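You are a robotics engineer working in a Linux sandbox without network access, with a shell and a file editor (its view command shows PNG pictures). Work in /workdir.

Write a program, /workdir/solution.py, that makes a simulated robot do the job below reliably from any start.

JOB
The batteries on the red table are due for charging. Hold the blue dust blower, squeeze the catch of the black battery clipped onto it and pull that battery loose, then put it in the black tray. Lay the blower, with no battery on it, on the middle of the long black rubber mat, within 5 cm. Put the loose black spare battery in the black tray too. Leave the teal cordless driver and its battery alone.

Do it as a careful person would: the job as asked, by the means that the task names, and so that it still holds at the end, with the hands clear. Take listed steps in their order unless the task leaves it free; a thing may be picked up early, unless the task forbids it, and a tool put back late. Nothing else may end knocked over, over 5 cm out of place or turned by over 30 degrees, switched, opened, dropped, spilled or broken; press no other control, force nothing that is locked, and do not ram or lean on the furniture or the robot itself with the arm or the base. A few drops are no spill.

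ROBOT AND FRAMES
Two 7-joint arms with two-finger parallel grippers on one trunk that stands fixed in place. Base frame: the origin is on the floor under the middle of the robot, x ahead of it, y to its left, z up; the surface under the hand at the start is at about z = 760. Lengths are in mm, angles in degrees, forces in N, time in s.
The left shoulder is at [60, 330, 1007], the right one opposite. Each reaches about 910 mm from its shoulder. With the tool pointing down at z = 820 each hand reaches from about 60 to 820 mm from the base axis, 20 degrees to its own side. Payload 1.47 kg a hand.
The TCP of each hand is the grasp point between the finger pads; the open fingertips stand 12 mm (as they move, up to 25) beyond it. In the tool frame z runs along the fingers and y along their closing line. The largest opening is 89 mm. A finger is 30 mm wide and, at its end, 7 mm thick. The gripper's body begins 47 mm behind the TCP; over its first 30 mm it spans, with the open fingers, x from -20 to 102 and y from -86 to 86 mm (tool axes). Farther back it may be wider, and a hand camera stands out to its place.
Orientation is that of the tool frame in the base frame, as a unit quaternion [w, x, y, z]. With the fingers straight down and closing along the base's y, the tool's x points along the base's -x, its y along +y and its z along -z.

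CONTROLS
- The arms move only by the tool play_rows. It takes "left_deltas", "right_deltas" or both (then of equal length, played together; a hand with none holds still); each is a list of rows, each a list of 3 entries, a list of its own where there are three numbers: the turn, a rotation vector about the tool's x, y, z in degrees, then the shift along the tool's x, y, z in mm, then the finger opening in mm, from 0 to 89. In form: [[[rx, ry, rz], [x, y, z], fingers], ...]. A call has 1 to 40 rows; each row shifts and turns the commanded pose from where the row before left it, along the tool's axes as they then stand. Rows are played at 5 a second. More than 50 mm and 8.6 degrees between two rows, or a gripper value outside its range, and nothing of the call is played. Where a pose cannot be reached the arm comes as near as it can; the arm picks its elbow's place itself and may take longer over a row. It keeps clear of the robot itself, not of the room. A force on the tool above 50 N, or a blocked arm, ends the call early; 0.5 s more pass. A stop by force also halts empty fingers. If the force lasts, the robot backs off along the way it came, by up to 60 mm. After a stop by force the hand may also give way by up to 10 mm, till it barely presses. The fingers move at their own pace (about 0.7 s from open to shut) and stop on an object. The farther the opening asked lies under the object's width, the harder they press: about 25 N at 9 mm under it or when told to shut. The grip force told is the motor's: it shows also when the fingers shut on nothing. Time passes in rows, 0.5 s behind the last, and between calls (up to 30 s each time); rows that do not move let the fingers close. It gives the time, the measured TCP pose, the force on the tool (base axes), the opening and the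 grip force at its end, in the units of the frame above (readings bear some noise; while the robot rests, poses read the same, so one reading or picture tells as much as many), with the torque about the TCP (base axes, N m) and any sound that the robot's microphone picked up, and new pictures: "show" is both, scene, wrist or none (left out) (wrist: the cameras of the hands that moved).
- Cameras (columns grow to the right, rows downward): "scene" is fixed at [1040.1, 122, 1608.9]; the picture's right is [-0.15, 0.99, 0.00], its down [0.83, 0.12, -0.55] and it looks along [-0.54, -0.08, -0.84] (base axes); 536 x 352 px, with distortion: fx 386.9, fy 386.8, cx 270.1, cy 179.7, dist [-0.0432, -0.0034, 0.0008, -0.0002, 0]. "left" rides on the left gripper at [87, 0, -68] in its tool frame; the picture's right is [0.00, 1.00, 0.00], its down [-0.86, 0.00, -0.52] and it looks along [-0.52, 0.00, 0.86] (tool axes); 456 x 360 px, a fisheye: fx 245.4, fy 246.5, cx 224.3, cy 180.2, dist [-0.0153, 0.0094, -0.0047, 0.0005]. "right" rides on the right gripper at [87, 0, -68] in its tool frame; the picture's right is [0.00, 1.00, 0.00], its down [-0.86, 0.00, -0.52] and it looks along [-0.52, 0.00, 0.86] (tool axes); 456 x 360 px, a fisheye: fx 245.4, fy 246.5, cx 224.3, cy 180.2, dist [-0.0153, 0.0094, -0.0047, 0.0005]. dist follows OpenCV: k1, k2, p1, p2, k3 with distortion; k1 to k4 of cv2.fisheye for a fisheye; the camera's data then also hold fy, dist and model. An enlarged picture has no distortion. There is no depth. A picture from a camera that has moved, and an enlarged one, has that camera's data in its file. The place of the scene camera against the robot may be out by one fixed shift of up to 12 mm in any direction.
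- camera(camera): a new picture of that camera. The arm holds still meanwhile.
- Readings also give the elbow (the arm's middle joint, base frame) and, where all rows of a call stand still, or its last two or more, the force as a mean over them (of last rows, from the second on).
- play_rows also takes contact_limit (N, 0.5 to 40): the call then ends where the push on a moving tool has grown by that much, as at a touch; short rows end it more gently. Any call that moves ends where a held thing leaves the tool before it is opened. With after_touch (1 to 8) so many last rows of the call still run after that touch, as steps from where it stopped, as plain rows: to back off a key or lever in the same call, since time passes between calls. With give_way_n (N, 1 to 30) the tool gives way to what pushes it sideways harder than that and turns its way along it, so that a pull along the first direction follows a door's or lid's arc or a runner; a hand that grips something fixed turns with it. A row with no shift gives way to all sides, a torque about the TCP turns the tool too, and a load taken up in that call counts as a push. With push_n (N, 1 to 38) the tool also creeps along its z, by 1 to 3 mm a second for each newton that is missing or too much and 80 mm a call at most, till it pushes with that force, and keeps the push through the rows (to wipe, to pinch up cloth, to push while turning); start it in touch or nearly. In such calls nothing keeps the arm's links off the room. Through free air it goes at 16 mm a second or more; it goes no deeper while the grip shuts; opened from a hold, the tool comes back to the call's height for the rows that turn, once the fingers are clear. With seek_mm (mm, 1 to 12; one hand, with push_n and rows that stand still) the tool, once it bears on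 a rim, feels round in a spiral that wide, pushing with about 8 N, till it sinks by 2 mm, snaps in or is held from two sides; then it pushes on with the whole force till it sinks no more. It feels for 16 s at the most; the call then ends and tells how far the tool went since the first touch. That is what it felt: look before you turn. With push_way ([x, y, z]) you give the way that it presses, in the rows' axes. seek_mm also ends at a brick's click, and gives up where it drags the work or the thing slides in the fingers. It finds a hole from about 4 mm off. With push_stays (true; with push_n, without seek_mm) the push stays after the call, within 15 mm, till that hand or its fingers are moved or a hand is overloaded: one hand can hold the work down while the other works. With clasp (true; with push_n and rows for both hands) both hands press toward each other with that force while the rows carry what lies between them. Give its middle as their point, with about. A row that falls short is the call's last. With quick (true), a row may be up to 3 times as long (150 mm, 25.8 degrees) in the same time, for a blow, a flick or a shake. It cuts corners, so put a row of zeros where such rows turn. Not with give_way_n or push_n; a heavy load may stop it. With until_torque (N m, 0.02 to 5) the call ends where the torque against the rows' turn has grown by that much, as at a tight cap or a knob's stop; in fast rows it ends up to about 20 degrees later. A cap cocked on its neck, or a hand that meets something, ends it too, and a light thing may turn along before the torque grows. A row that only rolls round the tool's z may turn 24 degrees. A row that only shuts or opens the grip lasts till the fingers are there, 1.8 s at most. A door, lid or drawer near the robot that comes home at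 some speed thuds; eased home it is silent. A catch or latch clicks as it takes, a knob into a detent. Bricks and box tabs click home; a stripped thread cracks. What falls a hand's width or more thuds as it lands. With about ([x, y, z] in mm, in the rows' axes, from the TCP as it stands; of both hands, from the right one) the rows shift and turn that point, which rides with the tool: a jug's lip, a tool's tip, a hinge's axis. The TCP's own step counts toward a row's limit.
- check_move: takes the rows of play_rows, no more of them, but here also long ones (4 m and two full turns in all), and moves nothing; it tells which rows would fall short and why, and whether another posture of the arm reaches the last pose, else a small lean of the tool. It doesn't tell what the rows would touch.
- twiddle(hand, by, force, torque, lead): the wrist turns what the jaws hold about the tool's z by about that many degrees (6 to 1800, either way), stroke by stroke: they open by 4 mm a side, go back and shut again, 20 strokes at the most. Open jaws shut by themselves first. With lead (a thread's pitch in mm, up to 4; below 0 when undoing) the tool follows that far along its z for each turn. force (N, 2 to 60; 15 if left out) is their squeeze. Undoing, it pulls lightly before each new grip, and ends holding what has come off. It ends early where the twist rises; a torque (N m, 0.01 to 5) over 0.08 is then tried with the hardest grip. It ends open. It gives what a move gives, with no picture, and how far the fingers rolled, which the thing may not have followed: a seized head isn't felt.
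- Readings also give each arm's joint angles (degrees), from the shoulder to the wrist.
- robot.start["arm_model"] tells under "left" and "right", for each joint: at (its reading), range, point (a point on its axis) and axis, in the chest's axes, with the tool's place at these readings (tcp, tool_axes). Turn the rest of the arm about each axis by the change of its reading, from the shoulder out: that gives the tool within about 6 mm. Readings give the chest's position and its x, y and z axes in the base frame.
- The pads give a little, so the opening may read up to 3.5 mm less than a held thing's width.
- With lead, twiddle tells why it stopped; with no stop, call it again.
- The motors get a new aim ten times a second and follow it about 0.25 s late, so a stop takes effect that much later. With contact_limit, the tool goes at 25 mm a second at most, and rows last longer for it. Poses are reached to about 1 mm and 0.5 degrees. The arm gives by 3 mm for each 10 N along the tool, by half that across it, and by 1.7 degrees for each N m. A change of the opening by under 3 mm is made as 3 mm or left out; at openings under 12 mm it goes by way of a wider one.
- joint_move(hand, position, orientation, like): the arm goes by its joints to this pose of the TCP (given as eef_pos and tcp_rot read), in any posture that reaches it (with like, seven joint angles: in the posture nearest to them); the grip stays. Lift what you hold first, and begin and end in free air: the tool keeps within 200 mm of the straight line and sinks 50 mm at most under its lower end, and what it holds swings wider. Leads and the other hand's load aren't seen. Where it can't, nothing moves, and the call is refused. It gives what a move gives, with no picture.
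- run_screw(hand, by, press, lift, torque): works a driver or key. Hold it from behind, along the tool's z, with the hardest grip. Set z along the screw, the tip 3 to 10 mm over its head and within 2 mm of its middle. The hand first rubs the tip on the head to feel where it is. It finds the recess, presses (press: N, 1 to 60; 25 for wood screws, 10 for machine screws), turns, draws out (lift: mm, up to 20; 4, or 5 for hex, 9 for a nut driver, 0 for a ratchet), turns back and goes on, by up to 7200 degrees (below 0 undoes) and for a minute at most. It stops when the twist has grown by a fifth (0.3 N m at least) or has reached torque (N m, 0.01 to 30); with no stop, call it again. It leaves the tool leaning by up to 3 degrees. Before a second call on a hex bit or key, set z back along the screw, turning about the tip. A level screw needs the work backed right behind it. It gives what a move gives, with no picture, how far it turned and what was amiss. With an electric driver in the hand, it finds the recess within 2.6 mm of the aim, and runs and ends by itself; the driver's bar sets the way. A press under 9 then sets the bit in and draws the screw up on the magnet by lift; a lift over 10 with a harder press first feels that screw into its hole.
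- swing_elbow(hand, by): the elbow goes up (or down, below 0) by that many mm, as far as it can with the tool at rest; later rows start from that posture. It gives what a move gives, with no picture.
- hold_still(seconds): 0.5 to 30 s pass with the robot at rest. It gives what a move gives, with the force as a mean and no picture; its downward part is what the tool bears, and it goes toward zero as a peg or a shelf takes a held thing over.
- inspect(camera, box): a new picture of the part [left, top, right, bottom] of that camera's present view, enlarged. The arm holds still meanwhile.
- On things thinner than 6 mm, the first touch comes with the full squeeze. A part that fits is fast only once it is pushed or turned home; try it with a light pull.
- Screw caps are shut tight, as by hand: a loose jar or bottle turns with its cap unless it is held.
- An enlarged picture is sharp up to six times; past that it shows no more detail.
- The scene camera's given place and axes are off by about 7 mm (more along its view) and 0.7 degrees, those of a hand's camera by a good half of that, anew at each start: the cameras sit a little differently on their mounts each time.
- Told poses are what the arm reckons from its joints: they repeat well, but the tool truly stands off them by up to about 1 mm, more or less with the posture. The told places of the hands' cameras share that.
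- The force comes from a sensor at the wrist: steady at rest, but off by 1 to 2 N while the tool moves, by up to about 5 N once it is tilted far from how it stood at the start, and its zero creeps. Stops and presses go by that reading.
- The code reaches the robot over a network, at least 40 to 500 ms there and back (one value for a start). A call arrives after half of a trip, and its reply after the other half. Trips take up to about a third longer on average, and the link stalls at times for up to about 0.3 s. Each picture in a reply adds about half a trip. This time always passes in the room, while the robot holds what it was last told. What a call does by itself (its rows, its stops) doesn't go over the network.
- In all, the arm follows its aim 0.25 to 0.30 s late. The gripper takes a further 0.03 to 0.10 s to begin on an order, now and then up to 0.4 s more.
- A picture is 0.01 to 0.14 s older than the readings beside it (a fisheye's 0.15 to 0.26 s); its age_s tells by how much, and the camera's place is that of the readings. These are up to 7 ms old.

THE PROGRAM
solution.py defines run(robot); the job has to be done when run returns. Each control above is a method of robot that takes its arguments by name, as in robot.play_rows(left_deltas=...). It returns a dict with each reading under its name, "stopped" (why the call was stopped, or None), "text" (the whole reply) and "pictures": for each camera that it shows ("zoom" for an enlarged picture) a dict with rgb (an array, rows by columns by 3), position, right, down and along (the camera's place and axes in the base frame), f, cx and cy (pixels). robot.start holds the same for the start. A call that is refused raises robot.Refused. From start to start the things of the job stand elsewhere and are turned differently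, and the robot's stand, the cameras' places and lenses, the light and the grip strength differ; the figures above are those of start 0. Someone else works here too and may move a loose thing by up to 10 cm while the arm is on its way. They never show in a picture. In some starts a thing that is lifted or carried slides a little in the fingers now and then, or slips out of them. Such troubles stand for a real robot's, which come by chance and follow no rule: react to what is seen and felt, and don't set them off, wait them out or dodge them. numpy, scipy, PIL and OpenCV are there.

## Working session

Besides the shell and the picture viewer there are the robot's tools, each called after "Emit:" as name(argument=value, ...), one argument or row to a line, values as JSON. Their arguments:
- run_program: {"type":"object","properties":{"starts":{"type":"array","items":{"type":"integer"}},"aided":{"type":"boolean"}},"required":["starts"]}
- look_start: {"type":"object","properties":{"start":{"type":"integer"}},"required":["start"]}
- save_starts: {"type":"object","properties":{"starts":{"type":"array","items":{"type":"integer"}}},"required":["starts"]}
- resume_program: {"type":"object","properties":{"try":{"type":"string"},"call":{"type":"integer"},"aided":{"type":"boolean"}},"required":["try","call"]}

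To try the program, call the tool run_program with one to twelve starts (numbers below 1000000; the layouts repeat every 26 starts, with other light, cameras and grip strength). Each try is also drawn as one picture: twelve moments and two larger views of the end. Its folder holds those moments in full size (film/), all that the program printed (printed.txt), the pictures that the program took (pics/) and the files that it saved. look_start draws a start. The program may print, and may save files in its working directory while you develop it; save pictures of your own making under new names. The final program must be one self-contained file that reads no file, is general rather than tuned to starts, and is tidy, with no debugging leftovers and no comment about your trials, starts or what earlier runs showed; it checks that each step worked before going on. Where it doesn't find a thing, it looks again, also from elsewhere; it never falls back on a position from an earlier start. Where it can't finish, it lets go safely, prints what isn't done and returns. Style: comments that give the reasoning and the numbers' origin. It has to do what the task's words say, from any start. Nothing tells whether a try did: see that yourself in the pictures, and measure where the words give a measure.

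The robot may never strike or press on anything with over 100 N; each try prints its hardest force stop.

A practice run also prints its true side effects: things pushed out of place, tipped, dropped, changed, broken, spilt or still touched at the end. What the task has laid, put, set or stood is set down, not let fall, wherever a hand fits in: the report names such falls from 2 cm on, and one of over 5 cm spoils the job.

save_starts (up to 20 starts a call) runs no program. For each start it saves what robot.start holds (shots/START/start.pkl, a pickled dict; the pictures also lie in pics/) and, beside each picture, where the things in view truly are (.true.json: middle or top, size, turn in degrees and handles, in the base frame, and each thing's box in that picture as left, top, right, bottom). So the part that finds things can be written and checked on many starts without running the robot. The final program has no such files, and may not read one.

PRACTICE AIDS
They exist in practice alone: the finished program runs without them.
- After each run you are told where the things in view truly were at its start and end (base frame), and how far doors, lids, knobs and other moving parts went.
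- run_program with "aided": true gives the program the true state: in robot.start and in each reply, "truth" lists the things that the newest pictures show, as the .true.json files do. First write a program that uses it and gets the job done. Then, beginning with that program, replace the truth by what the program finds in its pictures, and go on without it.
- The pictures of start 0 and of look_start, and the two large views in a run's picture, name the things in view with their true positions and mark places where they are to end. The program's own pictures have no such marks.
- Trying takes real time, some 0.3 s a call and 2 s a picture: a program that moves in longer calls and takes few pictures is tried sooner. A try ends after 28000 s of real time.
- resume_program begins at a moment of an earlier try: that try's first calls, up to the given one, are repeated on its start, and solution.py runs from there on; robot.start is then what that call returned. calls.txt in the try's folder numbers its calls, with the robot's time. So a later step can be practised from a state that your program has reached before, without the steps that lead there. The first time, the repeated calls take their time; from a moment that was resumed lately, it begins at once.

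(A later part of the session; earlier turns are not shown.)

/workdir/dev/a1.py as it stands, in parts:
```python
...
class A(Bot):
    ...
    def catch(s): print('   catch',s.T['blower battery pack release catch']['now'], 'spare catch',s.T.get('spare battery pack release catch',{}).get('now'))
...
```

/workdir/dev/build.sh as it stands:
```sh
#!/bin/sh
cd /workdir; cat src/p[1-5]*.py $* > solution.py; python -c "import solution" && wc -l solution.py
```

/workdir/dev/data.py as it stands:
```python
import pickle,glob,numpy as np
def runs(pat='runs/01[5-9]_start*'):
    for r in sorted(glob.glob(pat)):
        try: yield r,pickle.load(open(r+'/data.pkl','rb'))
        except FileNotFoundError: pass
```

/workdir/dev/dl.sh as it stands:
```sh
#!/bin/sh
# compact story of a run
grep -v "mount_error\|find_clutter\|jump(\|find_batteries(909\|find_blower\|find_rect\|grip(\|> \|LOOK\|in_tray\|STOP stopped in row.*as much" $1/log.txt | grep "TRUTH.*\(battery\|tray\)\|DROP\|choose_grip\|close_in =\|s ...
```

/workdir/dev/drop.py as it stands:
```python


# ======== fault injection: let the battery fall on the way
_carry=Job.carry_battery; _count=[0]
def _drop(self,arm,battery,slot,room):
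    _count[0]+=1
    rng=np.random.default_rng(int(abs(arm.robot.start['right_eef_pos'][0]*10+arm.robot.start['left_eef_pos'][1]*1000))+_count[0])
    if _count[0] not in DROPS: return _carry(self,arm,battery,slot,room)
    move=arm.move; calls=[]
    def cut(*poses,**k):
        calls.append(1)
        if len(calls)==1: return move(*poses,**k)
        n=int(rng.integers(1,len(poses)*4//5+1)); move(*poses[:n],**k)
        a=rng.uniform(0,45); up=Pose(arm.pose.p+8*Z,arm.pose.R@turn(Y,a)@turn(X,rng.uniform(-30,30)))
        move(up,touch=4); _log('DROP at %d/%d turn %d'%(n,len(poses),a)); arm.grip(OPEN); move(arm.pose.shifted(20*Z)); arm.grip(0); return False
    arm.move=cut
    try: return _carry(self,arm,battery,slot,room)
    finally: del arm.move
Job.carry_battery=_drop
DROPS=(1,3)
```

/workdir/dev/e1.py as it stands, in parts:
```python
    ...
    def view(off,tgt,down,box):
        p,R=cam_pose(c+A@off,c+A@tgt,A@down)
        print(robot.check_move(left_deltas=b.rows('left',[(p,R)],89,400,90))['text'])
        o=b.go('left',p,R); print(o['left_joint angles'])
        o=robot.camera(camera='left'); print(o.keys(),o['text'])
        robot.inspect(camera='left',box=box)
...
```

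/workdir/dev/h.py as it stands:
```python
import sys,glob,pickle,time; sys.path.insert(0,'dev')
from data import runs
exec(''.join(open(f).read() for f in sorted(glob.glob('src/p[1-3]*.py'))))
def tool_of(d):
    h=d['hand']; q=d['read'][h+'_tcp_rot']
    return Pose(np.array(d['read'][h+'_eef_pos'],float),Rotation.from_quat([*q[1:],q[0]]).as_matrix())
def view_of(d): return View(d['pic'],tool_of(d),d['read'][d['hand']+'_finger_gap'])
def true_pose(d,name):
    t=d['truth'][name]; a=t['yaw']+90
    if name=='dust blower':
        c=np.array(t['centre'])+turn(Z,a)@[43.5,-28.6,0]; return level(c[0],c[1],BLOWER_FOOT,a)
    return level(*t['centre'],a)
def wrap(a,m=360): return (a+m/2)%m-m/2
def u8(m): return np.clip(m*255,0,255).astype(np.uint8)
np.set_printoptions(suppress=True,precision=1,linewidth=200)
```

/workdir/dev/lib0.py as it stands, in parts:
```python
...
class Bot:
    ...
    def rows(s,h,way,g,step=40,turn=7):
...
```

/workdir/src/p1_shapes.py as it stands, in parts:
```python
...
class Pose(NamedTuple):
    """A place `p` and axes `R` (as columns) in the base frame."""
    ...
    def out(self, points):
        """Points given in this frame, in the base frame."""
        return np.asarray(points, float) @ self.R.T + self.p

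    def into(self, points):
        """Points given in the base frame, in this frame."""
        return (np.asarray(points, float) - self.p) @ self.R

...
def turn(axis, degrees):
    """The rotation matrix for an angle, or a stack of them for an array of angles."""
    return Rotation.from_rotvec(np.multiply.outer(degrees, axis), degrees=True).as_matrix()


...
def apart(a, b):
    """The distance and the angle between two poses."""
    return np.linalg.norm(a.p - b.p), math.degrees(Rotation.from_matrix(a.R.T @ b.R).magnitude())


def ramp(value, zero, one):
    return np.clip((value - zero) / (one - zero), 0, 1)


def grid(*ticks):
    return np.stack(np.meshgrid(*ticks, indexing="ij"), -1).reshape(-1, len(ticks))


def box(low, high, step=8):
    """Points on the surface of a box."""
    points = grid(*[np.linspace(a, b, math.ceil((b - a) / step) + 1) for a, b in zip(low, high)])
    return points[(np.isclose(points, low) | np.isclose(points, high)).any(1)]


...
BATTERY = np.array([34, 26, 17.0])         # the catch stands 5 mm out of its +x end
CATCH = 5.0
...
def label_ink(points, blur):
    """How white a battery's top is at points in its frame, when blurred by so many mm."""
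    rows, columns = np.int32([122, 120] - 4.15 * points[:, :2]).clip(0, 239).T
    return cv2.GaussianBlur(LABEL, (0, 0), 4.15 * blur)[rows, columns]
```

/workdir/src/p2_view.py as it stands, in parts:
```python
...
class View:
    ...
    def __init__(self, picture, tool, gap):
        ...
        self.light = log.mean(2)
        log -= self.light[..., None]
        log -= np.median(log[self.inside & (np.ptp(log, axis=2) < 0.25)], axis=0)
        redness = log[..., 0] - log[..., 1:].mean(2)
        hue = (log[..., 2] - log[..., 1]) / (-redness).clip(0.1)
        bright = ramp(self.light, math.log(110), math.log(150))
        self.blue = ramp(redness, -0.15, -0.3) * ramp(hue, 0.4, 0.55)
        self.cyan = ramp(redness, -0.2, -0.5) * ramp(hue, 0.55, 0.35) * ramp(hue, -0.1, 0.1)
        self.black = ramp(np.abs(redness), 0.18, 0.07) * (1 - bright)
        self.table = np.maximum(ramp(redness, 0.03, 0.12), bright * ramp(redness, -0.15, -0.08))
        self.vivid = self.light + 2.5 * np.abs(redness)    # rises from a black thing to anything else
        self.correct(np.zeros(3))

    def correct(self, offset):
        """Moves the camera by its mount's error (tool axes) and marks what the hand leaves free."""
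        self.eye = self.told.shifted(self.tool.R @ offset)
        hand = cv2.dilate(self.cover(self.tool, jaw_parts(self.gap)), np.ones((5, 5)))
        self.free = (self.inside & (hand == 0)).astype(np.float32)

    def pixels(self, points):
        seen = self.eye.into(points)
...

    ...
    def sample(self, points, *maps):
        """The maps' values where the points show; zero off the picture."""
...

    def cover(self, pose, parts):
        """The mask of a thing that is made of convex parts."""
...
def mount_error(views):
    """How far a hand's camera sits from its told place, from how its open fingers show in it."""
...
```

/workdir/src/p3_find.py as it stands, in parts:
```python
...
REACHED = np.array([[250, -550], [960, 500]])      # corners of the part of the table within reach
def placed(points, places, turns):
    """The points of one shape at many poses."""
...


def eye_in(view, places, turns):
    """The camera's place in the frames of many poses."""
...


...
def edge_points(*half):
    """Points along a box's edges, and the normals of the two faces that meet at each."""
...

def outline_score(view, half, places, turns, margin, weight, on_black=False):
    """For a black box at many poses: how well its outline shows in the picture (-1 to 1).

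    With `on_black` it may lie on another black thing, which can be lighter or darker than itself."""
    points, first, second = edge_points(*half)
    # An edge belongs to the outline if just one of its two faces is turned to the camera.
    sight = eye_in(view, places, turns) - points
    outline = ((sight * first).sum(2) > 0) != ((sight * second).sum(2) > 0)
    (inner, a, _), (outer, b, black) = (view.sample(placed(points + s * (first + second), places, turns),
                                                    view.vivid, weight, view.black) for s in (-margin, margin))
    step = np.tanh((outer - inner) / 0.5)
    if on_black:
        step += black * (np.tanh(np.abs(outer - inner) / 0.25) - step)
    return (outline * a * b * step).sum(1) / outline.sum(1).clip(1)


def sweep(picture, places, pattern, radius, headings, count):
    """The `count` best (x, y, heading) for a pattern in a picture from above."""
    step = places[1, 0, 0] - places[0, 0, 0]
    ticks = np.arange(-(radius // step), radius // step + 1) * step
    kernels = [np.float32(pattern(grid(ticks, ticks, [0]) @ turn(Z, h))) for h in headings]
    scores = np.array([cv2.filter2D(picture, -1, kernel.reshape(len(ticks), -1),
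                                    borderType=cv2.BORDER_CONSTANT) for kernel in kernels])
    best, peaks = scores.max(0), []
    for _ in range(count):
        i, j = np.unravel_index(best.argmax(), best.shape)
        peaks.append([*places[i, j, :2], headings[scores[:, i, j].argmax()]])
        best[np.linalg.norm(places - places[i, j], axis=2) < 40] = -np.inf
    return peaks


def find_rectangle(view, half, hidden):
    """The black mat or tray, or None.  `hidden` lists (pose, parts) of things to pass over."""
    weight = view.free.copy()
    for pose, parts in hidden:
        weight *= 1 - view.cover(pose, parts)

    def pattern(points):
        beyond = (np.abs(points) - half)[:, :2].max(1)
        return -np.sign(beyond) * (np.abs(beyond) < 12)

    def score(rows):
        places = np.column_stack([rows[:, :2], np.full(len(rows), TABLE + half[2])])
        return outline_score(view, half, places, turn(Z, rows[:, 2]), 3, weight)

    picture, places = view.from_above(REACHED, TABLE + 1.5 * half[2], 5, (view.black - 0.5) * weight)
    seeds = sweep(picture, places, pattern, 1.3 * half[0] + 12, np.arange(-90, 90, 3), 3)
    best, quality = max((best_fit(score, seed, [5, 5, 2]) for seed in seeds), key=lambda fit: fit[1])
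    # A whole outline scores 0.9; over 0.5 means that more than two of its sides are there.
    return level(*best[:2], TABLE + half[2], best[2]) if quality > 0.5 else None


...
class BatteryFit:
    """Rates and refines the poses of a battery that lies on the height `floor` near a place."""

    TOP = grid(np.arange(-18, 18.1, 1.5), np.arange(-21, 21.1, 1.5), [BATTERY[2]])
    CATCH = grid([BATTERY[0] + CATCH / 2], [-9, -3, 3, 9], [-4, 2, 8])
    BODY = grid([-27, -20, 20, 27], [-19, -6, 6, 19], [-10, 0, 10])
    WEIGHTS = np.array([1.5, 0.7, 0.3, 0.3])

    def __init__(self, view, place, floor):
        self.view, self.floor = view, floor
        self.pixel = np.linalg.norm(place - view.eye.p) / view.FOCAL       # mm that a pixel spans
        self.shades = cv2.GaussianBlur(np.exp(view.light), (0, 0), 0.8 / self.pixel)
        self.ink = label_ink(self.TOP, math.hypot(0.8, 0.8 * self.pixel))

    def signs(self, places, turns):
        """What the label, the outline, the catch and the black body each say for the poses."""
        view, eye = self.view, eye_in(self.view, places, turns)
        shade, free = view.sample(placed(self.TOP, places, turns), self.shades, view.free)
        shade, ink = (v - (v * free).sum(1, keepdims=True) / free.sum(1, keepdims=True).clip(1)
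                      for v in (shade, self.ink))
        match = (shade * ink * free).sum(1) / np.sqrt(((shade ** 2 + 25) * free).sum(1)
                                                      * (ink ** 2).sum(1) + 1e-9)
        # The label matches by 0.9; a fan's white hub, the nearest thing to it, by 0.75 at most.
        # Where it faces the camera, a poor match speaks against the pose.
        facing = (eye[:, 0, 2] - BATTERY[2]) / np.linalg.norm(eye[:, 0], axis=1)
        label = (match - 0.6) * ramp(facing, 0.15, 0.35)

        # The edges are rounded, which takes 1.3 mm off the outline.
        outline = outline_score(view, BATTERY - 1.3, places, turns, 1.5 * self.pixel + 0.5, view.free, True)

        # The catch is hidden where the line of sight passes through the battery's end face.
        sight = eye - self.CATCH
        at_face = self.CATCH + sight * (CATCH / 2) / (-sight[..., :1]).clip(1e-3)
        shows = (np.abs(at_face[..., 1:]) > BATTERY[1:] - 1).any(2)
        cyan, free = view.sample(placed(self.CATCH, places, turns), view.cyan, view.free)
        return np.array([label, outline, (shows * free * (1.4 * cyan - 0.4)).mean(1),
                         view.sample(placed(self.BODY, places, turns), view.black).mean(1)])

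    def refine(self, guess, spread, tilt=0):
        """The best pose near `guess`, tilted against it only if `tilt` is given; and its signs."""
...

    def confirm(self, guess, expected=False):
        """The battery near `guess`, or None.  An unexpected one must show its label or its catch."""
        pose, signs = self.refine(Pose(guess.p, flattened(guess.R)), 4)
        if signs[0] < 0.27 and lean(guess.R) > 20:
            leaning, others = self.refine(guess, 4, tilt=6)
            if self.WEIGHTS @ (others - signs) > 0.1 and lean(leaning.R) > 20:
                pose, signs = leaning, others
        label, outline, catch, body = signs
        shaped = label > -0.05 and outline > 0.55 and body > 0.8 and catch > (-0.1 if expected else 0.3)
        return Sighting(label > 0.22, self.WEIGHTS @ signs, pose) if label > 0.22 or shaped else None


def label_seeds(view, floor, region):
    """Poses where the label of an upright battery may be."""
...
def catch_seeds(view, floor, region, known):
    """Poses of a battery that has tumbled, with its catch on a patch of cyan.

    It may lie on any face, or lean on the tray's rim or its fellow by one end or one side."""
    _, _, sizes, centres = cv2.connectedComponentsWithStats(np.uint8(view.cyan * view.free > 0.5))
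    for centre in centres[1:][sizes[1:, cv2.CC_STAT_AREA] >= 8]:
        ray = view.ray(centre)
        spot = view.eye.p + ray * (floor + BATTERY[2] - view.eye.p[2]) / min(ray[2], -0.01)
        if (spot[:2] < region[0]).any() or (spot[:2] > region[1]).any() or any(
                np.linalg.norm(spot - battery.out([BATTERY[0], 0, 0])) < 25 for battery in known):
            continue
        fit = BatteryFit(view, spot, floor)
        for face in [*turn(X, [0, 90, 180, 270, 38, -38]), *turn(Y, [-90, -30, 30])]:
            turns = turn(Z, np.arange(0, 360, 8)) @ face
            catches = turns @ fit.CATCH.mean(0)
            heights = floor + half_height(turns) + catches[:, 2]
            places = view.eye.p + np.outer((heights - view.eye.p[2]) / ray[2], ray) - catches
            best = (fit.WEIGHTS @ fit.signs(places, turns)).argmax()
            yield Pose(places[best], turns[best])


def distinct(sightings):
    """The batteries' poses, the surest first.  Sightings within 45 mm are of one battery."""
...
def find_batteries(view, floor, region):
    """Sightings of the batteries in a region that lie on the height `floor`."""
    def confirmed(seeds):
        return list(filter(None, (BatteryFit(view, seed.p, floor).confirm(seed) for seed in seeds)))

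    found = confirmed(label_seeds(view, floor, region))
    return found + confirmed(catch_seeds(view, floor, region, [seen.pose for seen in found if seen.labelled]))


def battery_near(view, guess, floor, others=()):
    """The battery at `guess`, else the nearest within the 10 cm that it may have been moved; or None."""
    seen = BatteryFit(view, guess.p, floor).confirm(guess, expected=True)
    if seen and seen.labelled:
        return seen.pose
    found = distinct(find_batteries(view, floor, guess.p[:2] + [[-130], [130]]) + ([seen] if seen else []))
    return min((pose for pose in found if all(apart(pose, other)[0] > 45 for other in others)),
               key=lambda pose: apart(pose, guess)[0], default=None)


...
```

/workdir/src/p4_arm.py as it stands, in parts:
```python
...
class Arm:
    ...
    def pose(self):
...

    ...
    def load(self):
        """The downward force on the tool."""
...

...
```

```bash
cd /workdir; f(){ awk '/DROP/{p=1} p' runs/021_start$1/log.txt | grep -v "mount_error\|find_clutter\|jump(\|find_batteries(909\|find_blower\|find_rect" | sed -E 's/ q\[.*//; s/\(761.5, \[\[[^=]*\]\]\)//; s/^ +//; s/move\((right|left), .*>(, step=[0-9.]+)?(, touch=[0-9]+)?\) =/move\2\3/' | cut -c1-$2; }; f 9 200 | awk '/> gather/{p=1} p' | head -34
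```

```text
> gather(1, last=<540.3 -14.6 778.5 h-149.7 z>)
in_tray(<540.2 -14.3 778.5 h-150.5 z>) = False
in_tray(<454.4 -40.7 799.2 h3.1 z[0.19, -0.73, 0.65]>) = False
> pick(<454.4 -40.7 799.2 h3.1 z[0.19, -0.73, 0.65]>)
choose_grip(<454.4 -40.7 799.2 h3.1 z[0.19, -0.73, 0.65]>) = [right, Grip(<450.3 -35.3 806.5 h-155.4 z[0.41, -0.54, -0.73]> w34), [45.4, 27.5, 8.7, 113.6, -50.5, 65.6, -113.7]]
> close_in(right, Grip(<450.3 -35.3 806.5 h-155.4 z[0.41, -0.54, -0.73]> w34), <454.4 -40.7 799.2 h3.1 z[0.19, -0.73, 0.65]>)
grip(right, 54.0) = None | t152.0 <405.1 24.7 1089.7 h-155.4 z[0.41, -0.54, -0.73]> F[0.0, 0.3, 0.6] gap54.0
move, touch=4 True | t160.8 <404.8 23.4 887.1 h-155.4 z[0.41, -0.54, -0.73]> F[0.2, 0.4, 0.5] gap53.6
LOOK 11
find_batteries = [L1.15<531.3 -14.5 778.5 h-153.7 z>]
battery_near(<454.4 -40.7 799.2 h3.1 z[0.19, -0.73, 0.65]>, 761.5, [<540.2 -14.3 778.5 h-150.5 z>]) = <451.3 -42.6 787.5 h-5.5 z[-0.1, -1.0, -0.0]>
close_in = [<451.3 -42.6 787.5 h-5.5 z[-0.1, -1.0, -0.0]>, False]
choose_grip(<451.3 -42.6 787.5 h-5.5 z[-0.1, -1.0, -0.0]>) = [right, Grip(<451.5 -40.6 797.3 h-5.5 z[-0.02, -0.21, -0.98]> w34), [40.7, 23.0, -1.1, 115.5, -10.4, 50.6, 52.4]]
move True | t164.1 <405.2 24.3 1089.6 h-155.1 z[0.41, -0.54, -0.73]> F[0.4, 0.0, 0.3] gap53.6
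grip(right, 89.0) = None | t165.6 <405.2 24.2 1089.9 h-155.2 z[0.41, -0.54, -0.73]> F[0.2, 0.3, 0.3] gap88.8
> close_in(right, Grip(<451.5 -40.6 797.3 h-5.5 z[-0.02, -0.21, -0.98]> w34), <451.3 -42.6 787.5 h-5.5 z[-0.1, -1.0, -0.0]>)
grip(right, 54.0) = None | t171.7 <453.6 -17.6 1089.8 h-5.3 z[-0.02, -0.21, -0.98]> F[0.1, 0.2, 0.5] gap54.0
move, touch=4 True | t179.9 <453.9 -17.7 904.4 h-5.6 z[-0.02, -0.21, -0.98]> F[-0.1, 0.3, 0.3] gap53.6
LOOK 12
find_batteries = [L1.45<538.8 -16.0 778.5 h-150.9 z>]
battery_near(<451.3 -42.6 787.5 h-5.5 z[-0.1, -1.0, -0.0]>, 761.5, [<540.2 -14.3 778.5 h-150.5 z>]) = <453.7 -34.6 787.5 h-0.2 z[-0.0, -1.0, -0.0]>
move, touch=4 True | t184.1 <454.1 -23.0 841.8 h-0.4 z[-0.0, -0.21, -0.98]> F[0.1, 0.2, 0.5] gap54.0
LOOK 13
find_batteries = [L1.17<539.2 -15.4 778.5 h-151.7 z>]
battery_near(<453.7 -34.6 787.5 h-0.2 z[-0.0, -1.0, -0.0]>, 761.5, [<540.2 -14.3 778.5 h-150.5 z>]) = None
move, touch=8 True | t188.3 <453.7 -9.2 904.8 h-0.3 z[0.0, -0.2, -0.98]> F[0.1, 0.0, 0.2] gap54.0
close_in = [None, False] cpu1.2
pick = None cpu2.8
> survey(2)
move True | t190.0 <453.0 -9.9 1090.3 h-0.2 z[0.0, -0.2, -0.98]> F[0.3, 0.1, 0.1] gap53.6
grip(right, 89.0) = None | t191.3 <453.0 -10.0 1090.5 h-0.3 z[0.0, -0.2, -0.98]> F[0.2, 0.2, 0.3] gap88.8
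LOOK 14
find_batteries = [u1.08<454.8 -38.7 799.9 h0.8 z[0.18, -0.74, 0.65]>] cpu3.3
LOOK 15
```

```bash
cd /workdir; grep -n "LOOK\|> survey" runs/021_start11/log.txt | sed -n 8,30p | tr -s ' ' | tr '\n' ' '; python - <<'E'
exec(open('dev/h.py').read())
ims=[]
for s,ids in((9,(8,9,10,11,12,13)),(11,(16,17,18,19,20,21))):
    D=pickle.load(open('runs/021_start%d/data.pkl'%s,'rb')); row=[]
    for i in ids:
        d=D[i]; v=view_of(d); t=true_pose(d,'blower battery pack'); c=v.pixels(t.p); half=int(75/(np.linalg.norm(t.p-v.eye.p)/245))
        picture=d['pic']; lens = [[picture["f"], 0, picture["cx"]], [0, picture["fy"], picture["cy"]], [0, 0, 1]]
        flat = [[v.FOCAL, 0, v.centre[0]], [0, v.FOCAL, v.centre[1]], [0, 0, 1]]
        rgb=cv2.remap(picture['rgb'],*cv2.fisheye.initUndistortRectifyMap(np.array(lens), np.array(picture["dist"], float), np.eye(3), np.array(flat),(v.WIDTH, v.HEIGHT), cv2.CV_32FC1),cv2.INTER_LINEAR)
        im=cv2.resize(cv2.getRectSubPix(rgb,(2*half,2*half),tuple(c)),(260,260),interpolation=cv2.INTER_CUBIC)
        row.append(np.clip(im[:,:,::-1]*1.6,0,255).astype(np.uint8))
    ims.append(np.hstack(row))
cv2.imwrite('dev/m.png',np.vstack(ims))
E
```

```text
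101: > survey(1) 105: LOOK 6 113: LOOK 7 119: LOOK 8 129: LOOK 9 154: LOOK 10 159: LOOK 11 162: LOOK 12 191: LOOK 13 200:> survey(2) 206: LOOK 14 214: LOOK 15 219: LOOK 16 233: LOOK 17 237: LOOK 18 243: > survey(2) 248: LOOK 19 256: LOOK 20 261: LOOK 21 274: LOOK 22 285: LOOK 23 296: LOOK 24 300: LOOK 25 
```

View /workdir/dev/m.png

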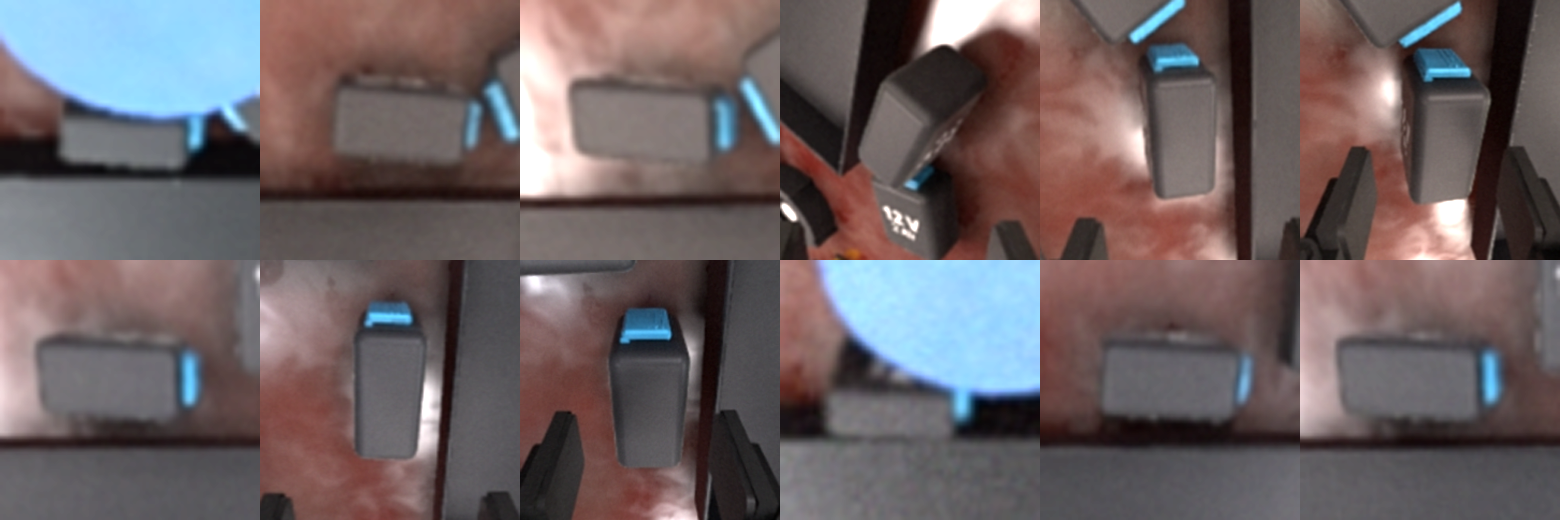

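```bash
cd /workdir; cat > dev/t_side.py <<'E'
exec(open('dev/h.py').read())
np.set_printoptions(precision=2)
for s,ids,h in((9,(9,10,11,12,13),3),(11,(15,16,17,18,22,23),3)):
    D=pickle.load(open('runs/021_start%d/data.pkl'%s,'rb'))
    m=mount_error([view_of(D[1]),view_of(D[2])])
    for i in ids:
        d=D[i]; v=view_of(d); v.correct(m); t=Pose(np.array(d['truth']['blower battery pack']['centre'])+[0,0,1.5],turn(Z,h)@turn(X,-90))
        f=BatteryFit(v,t.p,761.5); p,sg=f.refine(t,3)
        eye=t.into(v.eye.p)
        print(s,i,'true',p.p-t.p,sg,'%.2f'%(f.WEIGHTS@sg),'facing %.2f'%((eye[2]-17)/np.linalg.norm(eye)))
        for q in sorted(find_batteries(v,761.5,t.p[:2]+[[-100],[100]]),key=lambda q:-q.score):
            if apart(q.pose,t)[0]<40: print('        ',q.pose.p-t.p,q.pose.R[2],f.signs(q.pose.p[None],q.pose.R[None])[:,0],'%.2f'%q.score)
E
python dev/t_side.py
```

```text
9 9 true [0.13 3.08 0.  ] [-0.    0.57  0.07  0.99] 0.72 facing 0.09
9 10 true [-0.95 -2.05  0.  ] [-0.    0.69  1.    0.98] 1.07 facing 0.03
9 11 true [-1.95 -5.3   0.  ] [-0.    0.55  0.    0.99] 0.68 facing 0.23
9 12 true [-2.29 -0.48  0.  ] [-0.    0.52  0.98  0.96] 0.94 facing 0.02
9 13 true [ 2.17 -0.96  0.  ] [-0.    0.41  1.    0.71] 0.80 facing 0.04
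11 15 true [-5.18  4.98  0.  ] [-0.    0.66  0.    0.97] 0.76 facing 0.11
11 16 true [-5.28  2.15  0.  ] [-0.    0.67  0.96  1.  ] 1.06 facing 0.05
         [-5.17  2.39  0.  ] [0. 1. 0.] [-0.    0.7   1.    0.99] 1.09
         [-5.37  2.07  0.  ] [ 0. -1.  0.] [-0.    0.67  0.96  1.  ] 1.06
         [-6.19 -9.25 -9.  ] [ 0. -0. -1.] [-0.    0.78  0.63  0.82] 0.98
11 17 true [0.3  1.24 0.  ] [-0.    0.74  1.    0.92] 1.09 facing -0.11
         [0.33 1.13 0.  ] [ 0. -1.  0.] [-0.    0.74  1.    0.92] 1.09
         [0.2  1.19 0.  ] [0. 1. 0.] [-0.    0.74  1.    0.92] 1.09
         [-5.68 -6.25 -9.  ] [-0.  0. -1.] [-0.    0.73  0.65  0.91] 0.98
         [-2.23 -3.62  9.32] [-0.15  0.91 -0.38] [-0.    0.66  0.77  0.92] 0.97
11 18 true [2.25 0.77 0.  ] [-0.    0.75  1.    0.72] 1.04 facing -0.17
11 22 true [-1.19 -7.65  0.  ] [-0.    0.38  1.    0.9 ] 0.83 facing 0.10
         [-5.46 -6.46 -9.  ] [ 0. -0. -1.] [-0.    0.66  0.99  0.84] 1.01
11 23 true [0.42 1.03 0.  ] [-0.    0.74  1.    0.9 ] 1.09 facing -0.14
         [0.4  1.01 0.  ] [ 0. -1.  0.] [-0.    0.74  1.    0.9 ] 1.09
         [0.3  1.11 0.  ] [-0.  1. -0.] [-0.    0.74  0.98  0.9 ] 1.08
         [-6.55 -6.41 -9.  ] [ 0.  0. -1.] [-0.    0.7   0.64  0.91] 0.95
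```

```bash
cd /workdir; cat > dev/t_maps.py <<'E'
exec(open('dev/h.py').read())
cols=[]
for s,i in((9,9),(9,11),(9,13),(11,16),(11,18),(11,22)):
    D=pickle.load(open('runs/021_start%d/data.pkl'%s,'rb')); d=D[i]; v=view_of(d); t=true_pose(d,'blower battery pack'); c=v.pixels(t.p); half=int(70/(np.linalg.norm(t.p-v.eye.p)/245))
    red=(v.vivid-v.light)/2.5
    cols.append(np.vstack([cv2.resize(cv2.getRectSubPix(u8(m),(2*half,2*half),tuple(c)),(230,230),interpolation=cv2.INTER_LINEAR) for m in (red/0.4,v.black,(v.vivid-3)/3)]))
cv2.imwrite('dev/m.png',np.hstack(cols))
E
python dev/t_maps.py
```

```text
(no output)
```

View /workdir/dev/m.png

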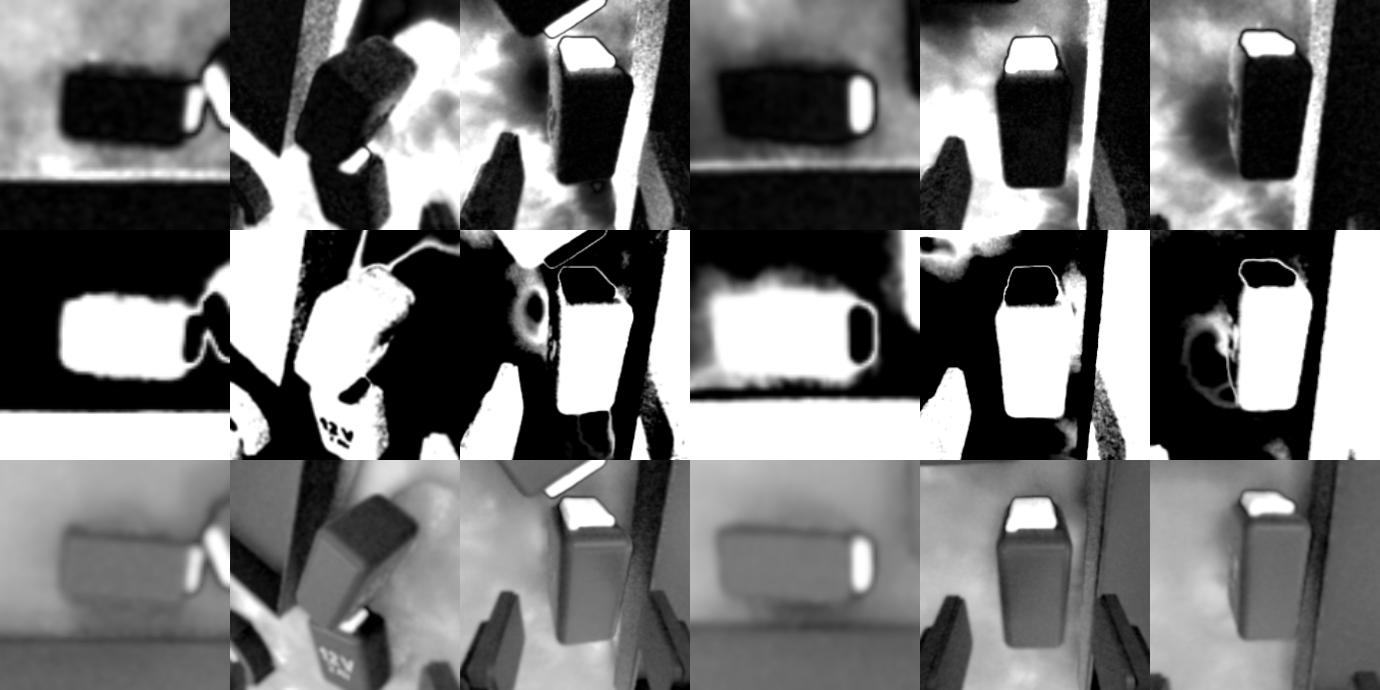

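```bash
cd /workdir; cat > dev/t_catch.py <<'E'
exec(open('dev/h.py').read())
np.set_printoptions(precision=1)
# close views of upright batteries with labels: carve the catch in the battery's frame
G=grid(np.arange(30,50,1.),np.arange(-20,21,1.),np.arange(-20,21,1.)); num=np.zeros(len(G)); den=np.zeros(len(G)); n=0
for r,D in runs('runs/0[12][019]_start*'):
    m=mount_error([view_of(D[1]),view_of(D[2])])
    for d in D[3:20]:
        if d['hand']!='right' or d['read']['right_eef_pos'][2]>1050 or d['read']['right_finger_gap']<60: continue
        v=view_of(d); v.correct(m)
        for nme in('spare','blower'):
            T=d['truth'].get(nme+' battery pack')
            if not T or T['tilt']>1: continue
            t=true_pose(d,nme+' battery pack')
            if np.linalg.norm(t.p-v.eye.p)>300: continue
            f=BatteryFit(v,t.p,t.p[2]-17); p,sg=f.refine(t,2)
            if sg[0]<.27: continue
            cy,fr=[x[0] for x in v.sample(p.out(G)[None],v.cyan,v.free)]
            body=v.sample(p.out(G)[None],np.float32(cv2.dilate(v.cover(p,[box(-BATTERY,BATTERY,99)]),np.ones((3,3)))))[0]
            eye=p.into(v.eye.p); w=fr*((body<.1)|(eye[0]>60)); num+=w*cy; den+=w; n+=1
P=(num/den.clip(1)).reshape(20,41,41); print(n)
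for x in range(4,16,1): 
    k=P[x]>.8; print(30+x, (np.argwhere(k).min(0)-20,np.argwhere(k).max(0)-20,k.sum()) if k.any() else None)
E
python dev/t_catch.py
```

```text
Traceback (most recent call last):
  File "/workdir/dev/t_catch.py", line 17, in <module>
    cy,fr=[x[0] for x in v.sample(p.out(G)[None],v.cyan,v.free)]
                         ~~~~~~~~^^^^^^^^^^^^^^^^^^^^^^^^^^^^^^
  File "<string>", line 270, in sample
cv2.error: OpenCV(4.12.0) /io/opencv/modules/imgproc/src/imgwarp.cpp:1713: error: (-215:Assertion failed) dst.cols < SHRT_MAX && dst.rows < SHRT_MAX && src.cols < SHRT_MAX && src.rows < SHRT_MAX in function 'remap'
```

```bash
cd /workdir; sed -i 's/cy,fr=\[x\[0\] for x in v.sample(p.out(G)\[None\],v.cyan,v.free)\]/cy,fr=[x.ravel() for x in v.sample(p.out(G).reshape(20,-1,3),v.cyan,v.free)]/; s/body=v.sample(p.out(G)\[None\],\(.*\))\[0\]$/body=v.sample(p.out(G).reshape(20,-1,3),\1).ravel()/' dev/t_catch.py; python dev/t_catch.py
```

```text
94
34 (array([-16, -17]), array([15, 15]), np.int64(977))
35 (array([-16, -15]), array([14, 17]), np.int64(945))
36 (array([-15, -20]), array([14, 16]), np.int64(1037))
37 (array([-15, -16]), array([13, 15]), np.int64(855))
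38 (array([-13,  -9]), array([12, 12]), np.int64(502))
39 None
40 None
41 None
42 None
43 None
44 None
45 None
```

```bash
cd /workdir; python - <<'E'
def sub(f,a,b):
    s=open(f).read(); assert s.count(a)==1,(f,a,s.count(a)); open(f,'w').write(s.replace(a,b))
F='src/p3_find.py'; V='src/p2_view.py'
s=open(F).read()
a=s.index('def outline_score'); b=s.index('def sweep')
s=s[:a]+'''def outline_of(view, half, places, turns, margin):
    """For a box at many poses: points just within and without its edges, and their shares in its outline."""
    points, first, second = edge_points(*half)
    # An edge belongs to the outline if just one of its two faces is turned to the camera.
    sight = eye_in(view, places, turns) - points
    outline = ((sight * first).sum(2) > 0) != ((sight * second).sum(2) > 0)
    inner, outer = (placed(points + s * (first + second), places, turns) for s in (-margin, margin))
    return inner, outer, outline / outline.sum(1, keepdims=True).clip(1)


'''+s[b:]
open(F,'w').write(s)
sub(F,"""        return outline_score(view, half, places, turn(Z, rows[:, 2]), 3, weight)
""","""        inner, outer, shares = outline_of(view, half, places, turn(Z, rows[:, 2]), 3)
        (dark, a), (beside, b) = (view.sample(points, vivid, weight) for points in (inner, outer))
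        return (shares * a * b * np.tanh((beside - dark) / 0.5)).sum(1)
""")
sub(F,"""    weight = view.free.copy()
""","""    vivid = view.light + 2.5 * view.colour         # rises from a black thing to anything else
    weight = view.free.copy()
""")
sub(V,"""        self.black = ramp(np.abs(redness), 0.18, 0.07) * (1 - bright)
""","""        self.colour = np.abs(redness)
        self.black = ramp(self.colour, 0.18, 0.07) * (1 - bright)
""")
sub(V,"""        self.vivid = self.light + 2.5 * np.abs(redness)    # rises from a black thing to anything else
""","")
sub(F,"""        # The edges are rounded, which takes 1.3 mm off the outline.
        outline = outline_score(view, BATTERY - 1.3, places, turns, 1.5 * self.pixel + 0.5, view.free, True)
""","""        # Against the table the outline is a step in colour; against the tray, the mat or glare, one
        # in shade.  The edges are rounded, which takes 1.3 mm off it.
        inner, outer, shares = outline_of(view, BATTERY - 1.3, places, turns, 1.5 * self.pixel + 0.5)
        inner, outer = (np.array(view.sample(points, view.colour, view.light, view.free, self.own))
                        for points in (inner, outer))
        step = np.tanh((outer[0] - inner[0]).clip(0) / 0.12 + np.abs(outer[1] - inner[1]) / 0.5)
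        outline = (shares * inner[2] * outer[2] * ((step + 0.3) * inner[3] - 0.3)).sum(1)
""")
sub(F,"""        self.ink = label_ink(""","""        self.own = np.maximum(view.black, view.cyan)                       # a battery's colours
        self.ink = label_ink(""")
sub(F,"view.sample(placed(self.BODY, places, turns), view.black).mean(1)","view.sample(placed(self.BODY, places, turns), self.own).mean(1)")
sub(F,"CATCH = grid([BATTERY[0] + CATCH / 2], [-9, -3, 3, 9], [-4, 2, 8])","CATCH = grid([BATTERY[0] + 3.5], [-11, -4, 4, 11], [-5, 2, 9])")
sub(F,"at_face = self.CATCH + sight * (CATCH / 2) /","at_face = self.CATCH + sight * 3.5 /")
sub(F,"BODY = grid([-27, -20, 20, 27], [-19, -6, 6, 19], [-10, 0, 10])","BODY = grid([-29, -20, 20, 29], [-21, -7, 7, 21], [-12, 0, 12])")
E
python dev/t_side.py
```

```text
9 9 true [ 0.38 -1.08  0.  ] [-0.    0.92  0.32  1.  ] 1.04 facing 0.09
9 10 true [-0.63 -1.67  0.  ] [-0.    0.71  0.98  0.94] 1.08 facing 0.03
9 11 true [-1.77 -0.59  0.  ] [-0.    0.69  0.    0.99] 0.78 facing 0.23
9 12 true [-1.03 -3.53  0.  ] [-0.    0.68  0.99  0.97] 1.07 facing 0.02
9 13 true [1.76 1.64 0.  ] [-0.    0.35  0.99  0.73] 0.76 facing 0.04
11 15 true [-4.75  0.59  0.  ] [-0.    0.92  0.01  1.  ] 0.94 facing 0.11
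11 16 true [-7.06 -0.47  0.  ] [-0.    0.8   0.99  0.99] 1.16 facing 0.05
         [-7.12 -0.61  0.  ] [ 0. -1.  0.] [-0.    0.8   0.99  0.99] 1.16
         [-4.18  0.23  0.  ] [0. 1. 0.] [-0.    0.79  0.98  0.97] 1.14
11 17 true [-0.82  0.85  0.  ] [-0.    0.73  0.99  0.96] 1.09 facing -0.11
         [-0.82  0.93  0.  ] [ 0. -1.  0.] [-0.    0.73  0.99  0.96] 1.09
         [-1.01  0.97  0.  ] [0. 1. 0.] [-0.    0.72  0.98  0.96] 1.09
11 18 true [-3.44  0.65  0.  ] [-0.    0.65  0.99  0.87] 1.01 facing -0.17
         [-3.36  0.71  0.  ] [-0. -1.  0.] [-0.    0.65  1.    0.87] 1.02
         [-3.36  0.6   0.  ] [-0.  1. -0.] [-0.    0.65  0.99  0.87] 1.01
11 22 true [1.23 0.37 0.  ] [-0.    0.53  0.79  0.91] 0.88 facing 0.10
11 23 true [-1.11  0.85  0.  ] [-0.    0.72  0.96  0.95] 1.08 facing -0.14
         [-0.98  0.77  0.  ] [-0.  1.  0.] [-0.    0.72  0.97  0.95] 1.08
         [-1.13  0.77  0.  ] [ 0. -1.  0.] [-0.    0.72  0.97  0.95] 1.08
         [-5.68 -4.18 -9.  ] [ 0. -0. -1.] [-0.    0.55  0.65  0.9 ] 0.87
```

```bash
cd /workdir; python - <<'E'
def sub(f,a,b):
    s=open(f).read(); assert s.count(a)==1,(f,a,s.count(a)); open(f,'w').write(s.replace(a,b))
F='src/p3_find.py'
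sub(F,"1.5 * self.pixel + 0.5)","self.pixel + 1.5)")
sub(F,"battery.out([BATTERY[0], 0, 0])) < 25","battery.out([BATTERY[0] + CATCH, 0, 0])) < 15")
E
python dev/t_side.py | grep true
cat > dev/t_fp.py <<'E'
exec(open('dev/h.py').read())
from multiprocessing import Pool
np.set_printoptions(precision=2)
def one(r):
    D=pickle.load(open(r+'/data.pkl','rb')); out=[]
    m={'left':mount_error([view_of(D[0])]),'right':mount_error([view_of(D[1]),view_of(D[2])])}
    W=[(i,d) for i,d in enumerate(D) if d['read'][d['hand']+'_eef_pos'][2]>1140]
    for i,d in W[:3]+W[-3:]:
        v=view_of(d); v.correct(m[d['hand']])
        T=[np.array(D[max(i,2)]['truth'][n]['centre']) for n in('spare battery pack','blower battery pack') if n in D[max(i,2)]['truth']]
        for kind,seeds in(('L',label_seeds(v,761.5,REACHED)),('C',catch_seeds(v,761.5,REACHED,[]))):
            for s in seeds:
                if min(np.linalg.norm(s.p-t) for t in T)<60: continue
                f=BatteryFit(v,s.p,761.5); q=f.confirm(s,True)
                if q: out.append('%s %d %s %s %s %s %.2f'%(r[5:],i,d['hand'][0],kind,q.pose.p.round(),f.signs(q.pose.p[None],q.pose.R[None])[:,0],q.score))
    return out
if __name__=='__main__':
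    cv2.setNumThreads(1)
    O=sum(Pool(2).map(one,sorted(glob.glob(sys.argv[1]))),[]); print(len(O))
    for o in sorted(O,key=lambda o:-float(o.split()[-1]))[:25]: print(o)
E
time OMP_NUM_THREADS=1 python dev/t_fp.py 'runs/019*'
```

```text
9 9 true [ 0.3  -1.09  0.  ] [-0.    0.93  0.32  1.  ] 1.05 facing 0.09
9 10 true [-0.47 -1.69  0.  ] [-0.    0.72  0.99  0.94] 1.08 facing 0.03
9 11 true [-4.02 -0.61  0.  ] [-0.    0.78  0.    0.98] 0.84 facing 0.23
9 12 true [-0.94 -3.42  0.  ] [-0.    0.82  1.    0.96] 1.16 facing 0.02
9 13 true [ 1.61 -1.33  0.  ] [-0.    0.48  0.98  0.83] 0.88 facing 0.04
11 15 true [-4.8   0.64  0.  ] [-0.    0.92  0.01  1.  ] 0.95 facing 0.11
11 16 true [-6.97 -0.48  0.  ] [-0.    0.81  0.99  0.99] 1.17 facing 0.05
11 17 true [0.78 0.8  0.  ] [-0.    0.81  0.83  0.97] 1.11 facing -0.11
11 18 true [-1.07  0.82  0.  ] [-0.    0.67  1.    0.94] 1.05 facing -0.17
11 22 true [ 0.84 -0.53  0.  ] [-0.    0.61  0.87  0.94] 0.97 facing 0.10
11 23 true [0.74 0.16 0.  ] [-0.    0.74  0.92  0.98] 1.09 facing -0.14
18
019_start13 1 r L [ 753. -192.  778.] [0.14 0.83 0.   0.86] 1.04
019_start22 1 r L [ 707. -289.  778.] [0.13 0.86 0.   0.83] 1.04
019_start20 15 r L [ 699. -240.  778.] [0.13 0.79 0.   0.87] 1.01
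019_start5 1 r L [ 707. -195.  778.] [0.13 0.76 0.   0.9 ] 0.99
019_start22 1 r L [ 761. -196.  778.] [0.15 0.68 0.   0.94] 0.98
019_start13 2 r L [ 759. -191.  778.] [0.12 0.76 0.   0.86] 0.96
019_start22 15 r L [ 763. -197.  778.] [0.13 0.68 0.   0.97] 0.96
019_start4 16 r L [ 716. -147.  778.] [0.14 0.61 0.   0.95] 0.92
019_start20 2 r L [ 707. -240.  778.] [0.11 0.68 0.   0.87] 0.91
019_start3 2 r L [ 718. -194.  778.] [0.1  0.7  0.   0.92] 0.91
019_start19 16 r L [ 717. -145.  778.] [0.1  0.64 0.   0.91] 0.87
019_start4 2 r L [ 718. -147.  778.] [0.1  0.63 0.   0.92] 0.87
019_start20 14 l C [ 571. -109.  796.] [-0.    0.65  0.26  0.96] 0.82
019_start22 14 l C [ 565. -156.  796.] [-0.    0.57  0.52  0.87] 0.82
019_start15 20 l C [ 521. -111.  796.] [-0.    0.68  0.1   0.9 ] 0.77
019_start3 14 l C [ 524. -153.  796.] [-0.    0.6   0.17  0.86] 0.73
019_start5 0 l C [856. 171. 778.] [0.02 0.6  0.   0.85] 0.70
019_start3 14 l C [ 433. -168.  796.] [-0.    0.56  0.05  0.94] 0.69
real	1m13.593s
user	2m2.439s
sys	0m2.343s
```

```bash
cd /workdir; python - <<'E'
def sub(f,a,b):
    s=open(f).read(); assert s.count(a)==1,(f,a,s.count(a)); open(f,'w').write(s.replace(a,b))
F='src/p3_find.py'
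sub(F,'''    def confirm(self, guess, expected=False):
        """The battery near `guess`, or None.  An unexpected one must show its label or its catch."""''',
'''    def confirm(self, guess):
        """The sighting of a battery near `guess`, or None.  It lies flat unless it clearly leans."""''')
sub(F,"shaped = label > -0.05 and outline > 0.55 and body > 0.8 and catch > (-0.1 if expected else 0.3)","shaped = label > -0.05 and outline > 0.4 and catch > -0.1 and body > 0.75")
sub(F,"""    def confirmed(seeds):
        return list(filter(None, (BatteryFit(view, seed.p, floor).confirm(seed) for seed in seeds)))

    found = confirmed(label_seeds(view, floor, region))
    return found + confirmed(catch_seeds(view, floor, region, [seen.pose for seen in found if seen.labelled]))
""","""    def confirmed(seeds):
        return filter(None, (BatteryFit(view, seed.p, floor).confirm(seed) for seed in seeds))

    # Fans have much the same outline, so a battery has to show either its label or its catch.
    upright = [seen for seen in confirmed(label_seeds(view, floor, region)) if seen.labelled]
    tumbled = confirmed(catch_seeds(view, floor, region, [seen.pose for seen in upright]))
    return upright + [seen for seen in tumbled if seen.score > 0.85]     # true ones score about 1.05
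""")
sub(F,"""    found = distinct(find_batteries(view, floor, guess.p[:2] + [[-130], [130]]) + ([seen] if seen else []))
""","""    # Without its label it looks alike on opposite faces: keep to the guess unless it is clearly worse.
    found = distinct(find_batteries(view, floor, guess.p[:2] + [[-130], [130]])
                     + ([seen._replace(score=seen.score + 0.15)] if seen else []))
""")
E
echo "== 8"; dev/dl.sh runs/021_start8 | cut -c1-1900; dev/build.sh dev/tail.py dev/drop.py
```

```text
== 8
b(750,121,926 h-8 t0) s(475,-36,777 h30 t0) t(470,-220,777 h0 t0) b(753,122,939 h-8 t1) b(705,108,936 h-10 t4) b(704,106,928 h-10 t2) b(698,104,926 h-8 t0) b(700,106,939 h-7 t0) b(654,90,937 h-10 t3) b(653,88,928 h-9 t2) b(648,88,926 h-8 t0) b(650,88,941 h-7 t0) b(602,75,940 h-9 t0) b(554,62,940 h-11 t0) b(555,63,927 h-11 t0) ci[<555 64 926 h-11 z>, True] b(559,62,945 h-12 t0) b(556,63,971 h-11 t0) b(479,-105,858 h-11 t0) b(491,-97,869 h-41 t43) DROP at 9/15 turn 42 b(493,-101,786 h-81 t90) t(470,-225,777 h0 t0) stow = False ci[<488 -101 787 h24 z[0.41, -0.91, -0.0]>, False] ci[<491 -100 787 h21 z[0.36, -0.93, 0.0]>, False] ci[<490 -104 787 h27 z[0.45, -0.89, 0.0]>, False] s(476,-34,777 h30 t0) ci[<483 -104 787 h20 z[0.34, -0.94, -0.0]>, False] t(469,-228,777 h0 t0) ci[<490 -101 787 h19 z[0.34, -0.94, 0.0]>, False] ci[None, False] ci[None, False] b(495,-101,786 h0 t90) ci[<493 -103 787 h22 z[0.39, -0.92, -0.0]>, True] b(496,-101,852 h-53 t90) b(428,-222,853 h-48 t90) b(429,-222,789 h-83 t90) b(428,-221,789 h68 t90) stow = True ci[<476 -32 778 h29 z>, True] s(476,-35,844 h30 t0) s(502,-119,843 h17 t0) s(511,-119,854 h9 t32) DROP at 4/9 turn 31 b(428,-221,789 h52 t90) s(514,-79,786 h95 t90) stow = False ci[<427 -222 787 h22 z[0.39, -0.92, 0.0]>, False] ci[<428 -221 787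 h20 z[-0.34, 0.94, -0.0]>, False] b(428,-221,789 h16 t90) ci[<427 -221 787 h21 z[-0.36, 0.93, -0.0]>, True] b(429,-221,855 h20 t90) b(410,-221,855 h252 t90) b(410,-221,789 h228 t90) b(410,-221,789 h75 t90) stow = True ci[None, False] ci[None, False] ci[None, False] ci[<408 -223 787 h5 z[0.1, -0.99, -0.0]>, False] ci[<409 -220 787 h7 z[-0.14, 0.99, 0.0]>, False] ci[<408 -221 787 h7 z[0.13, -0.99, -0.0]>, False] 
1259 solution.py
```

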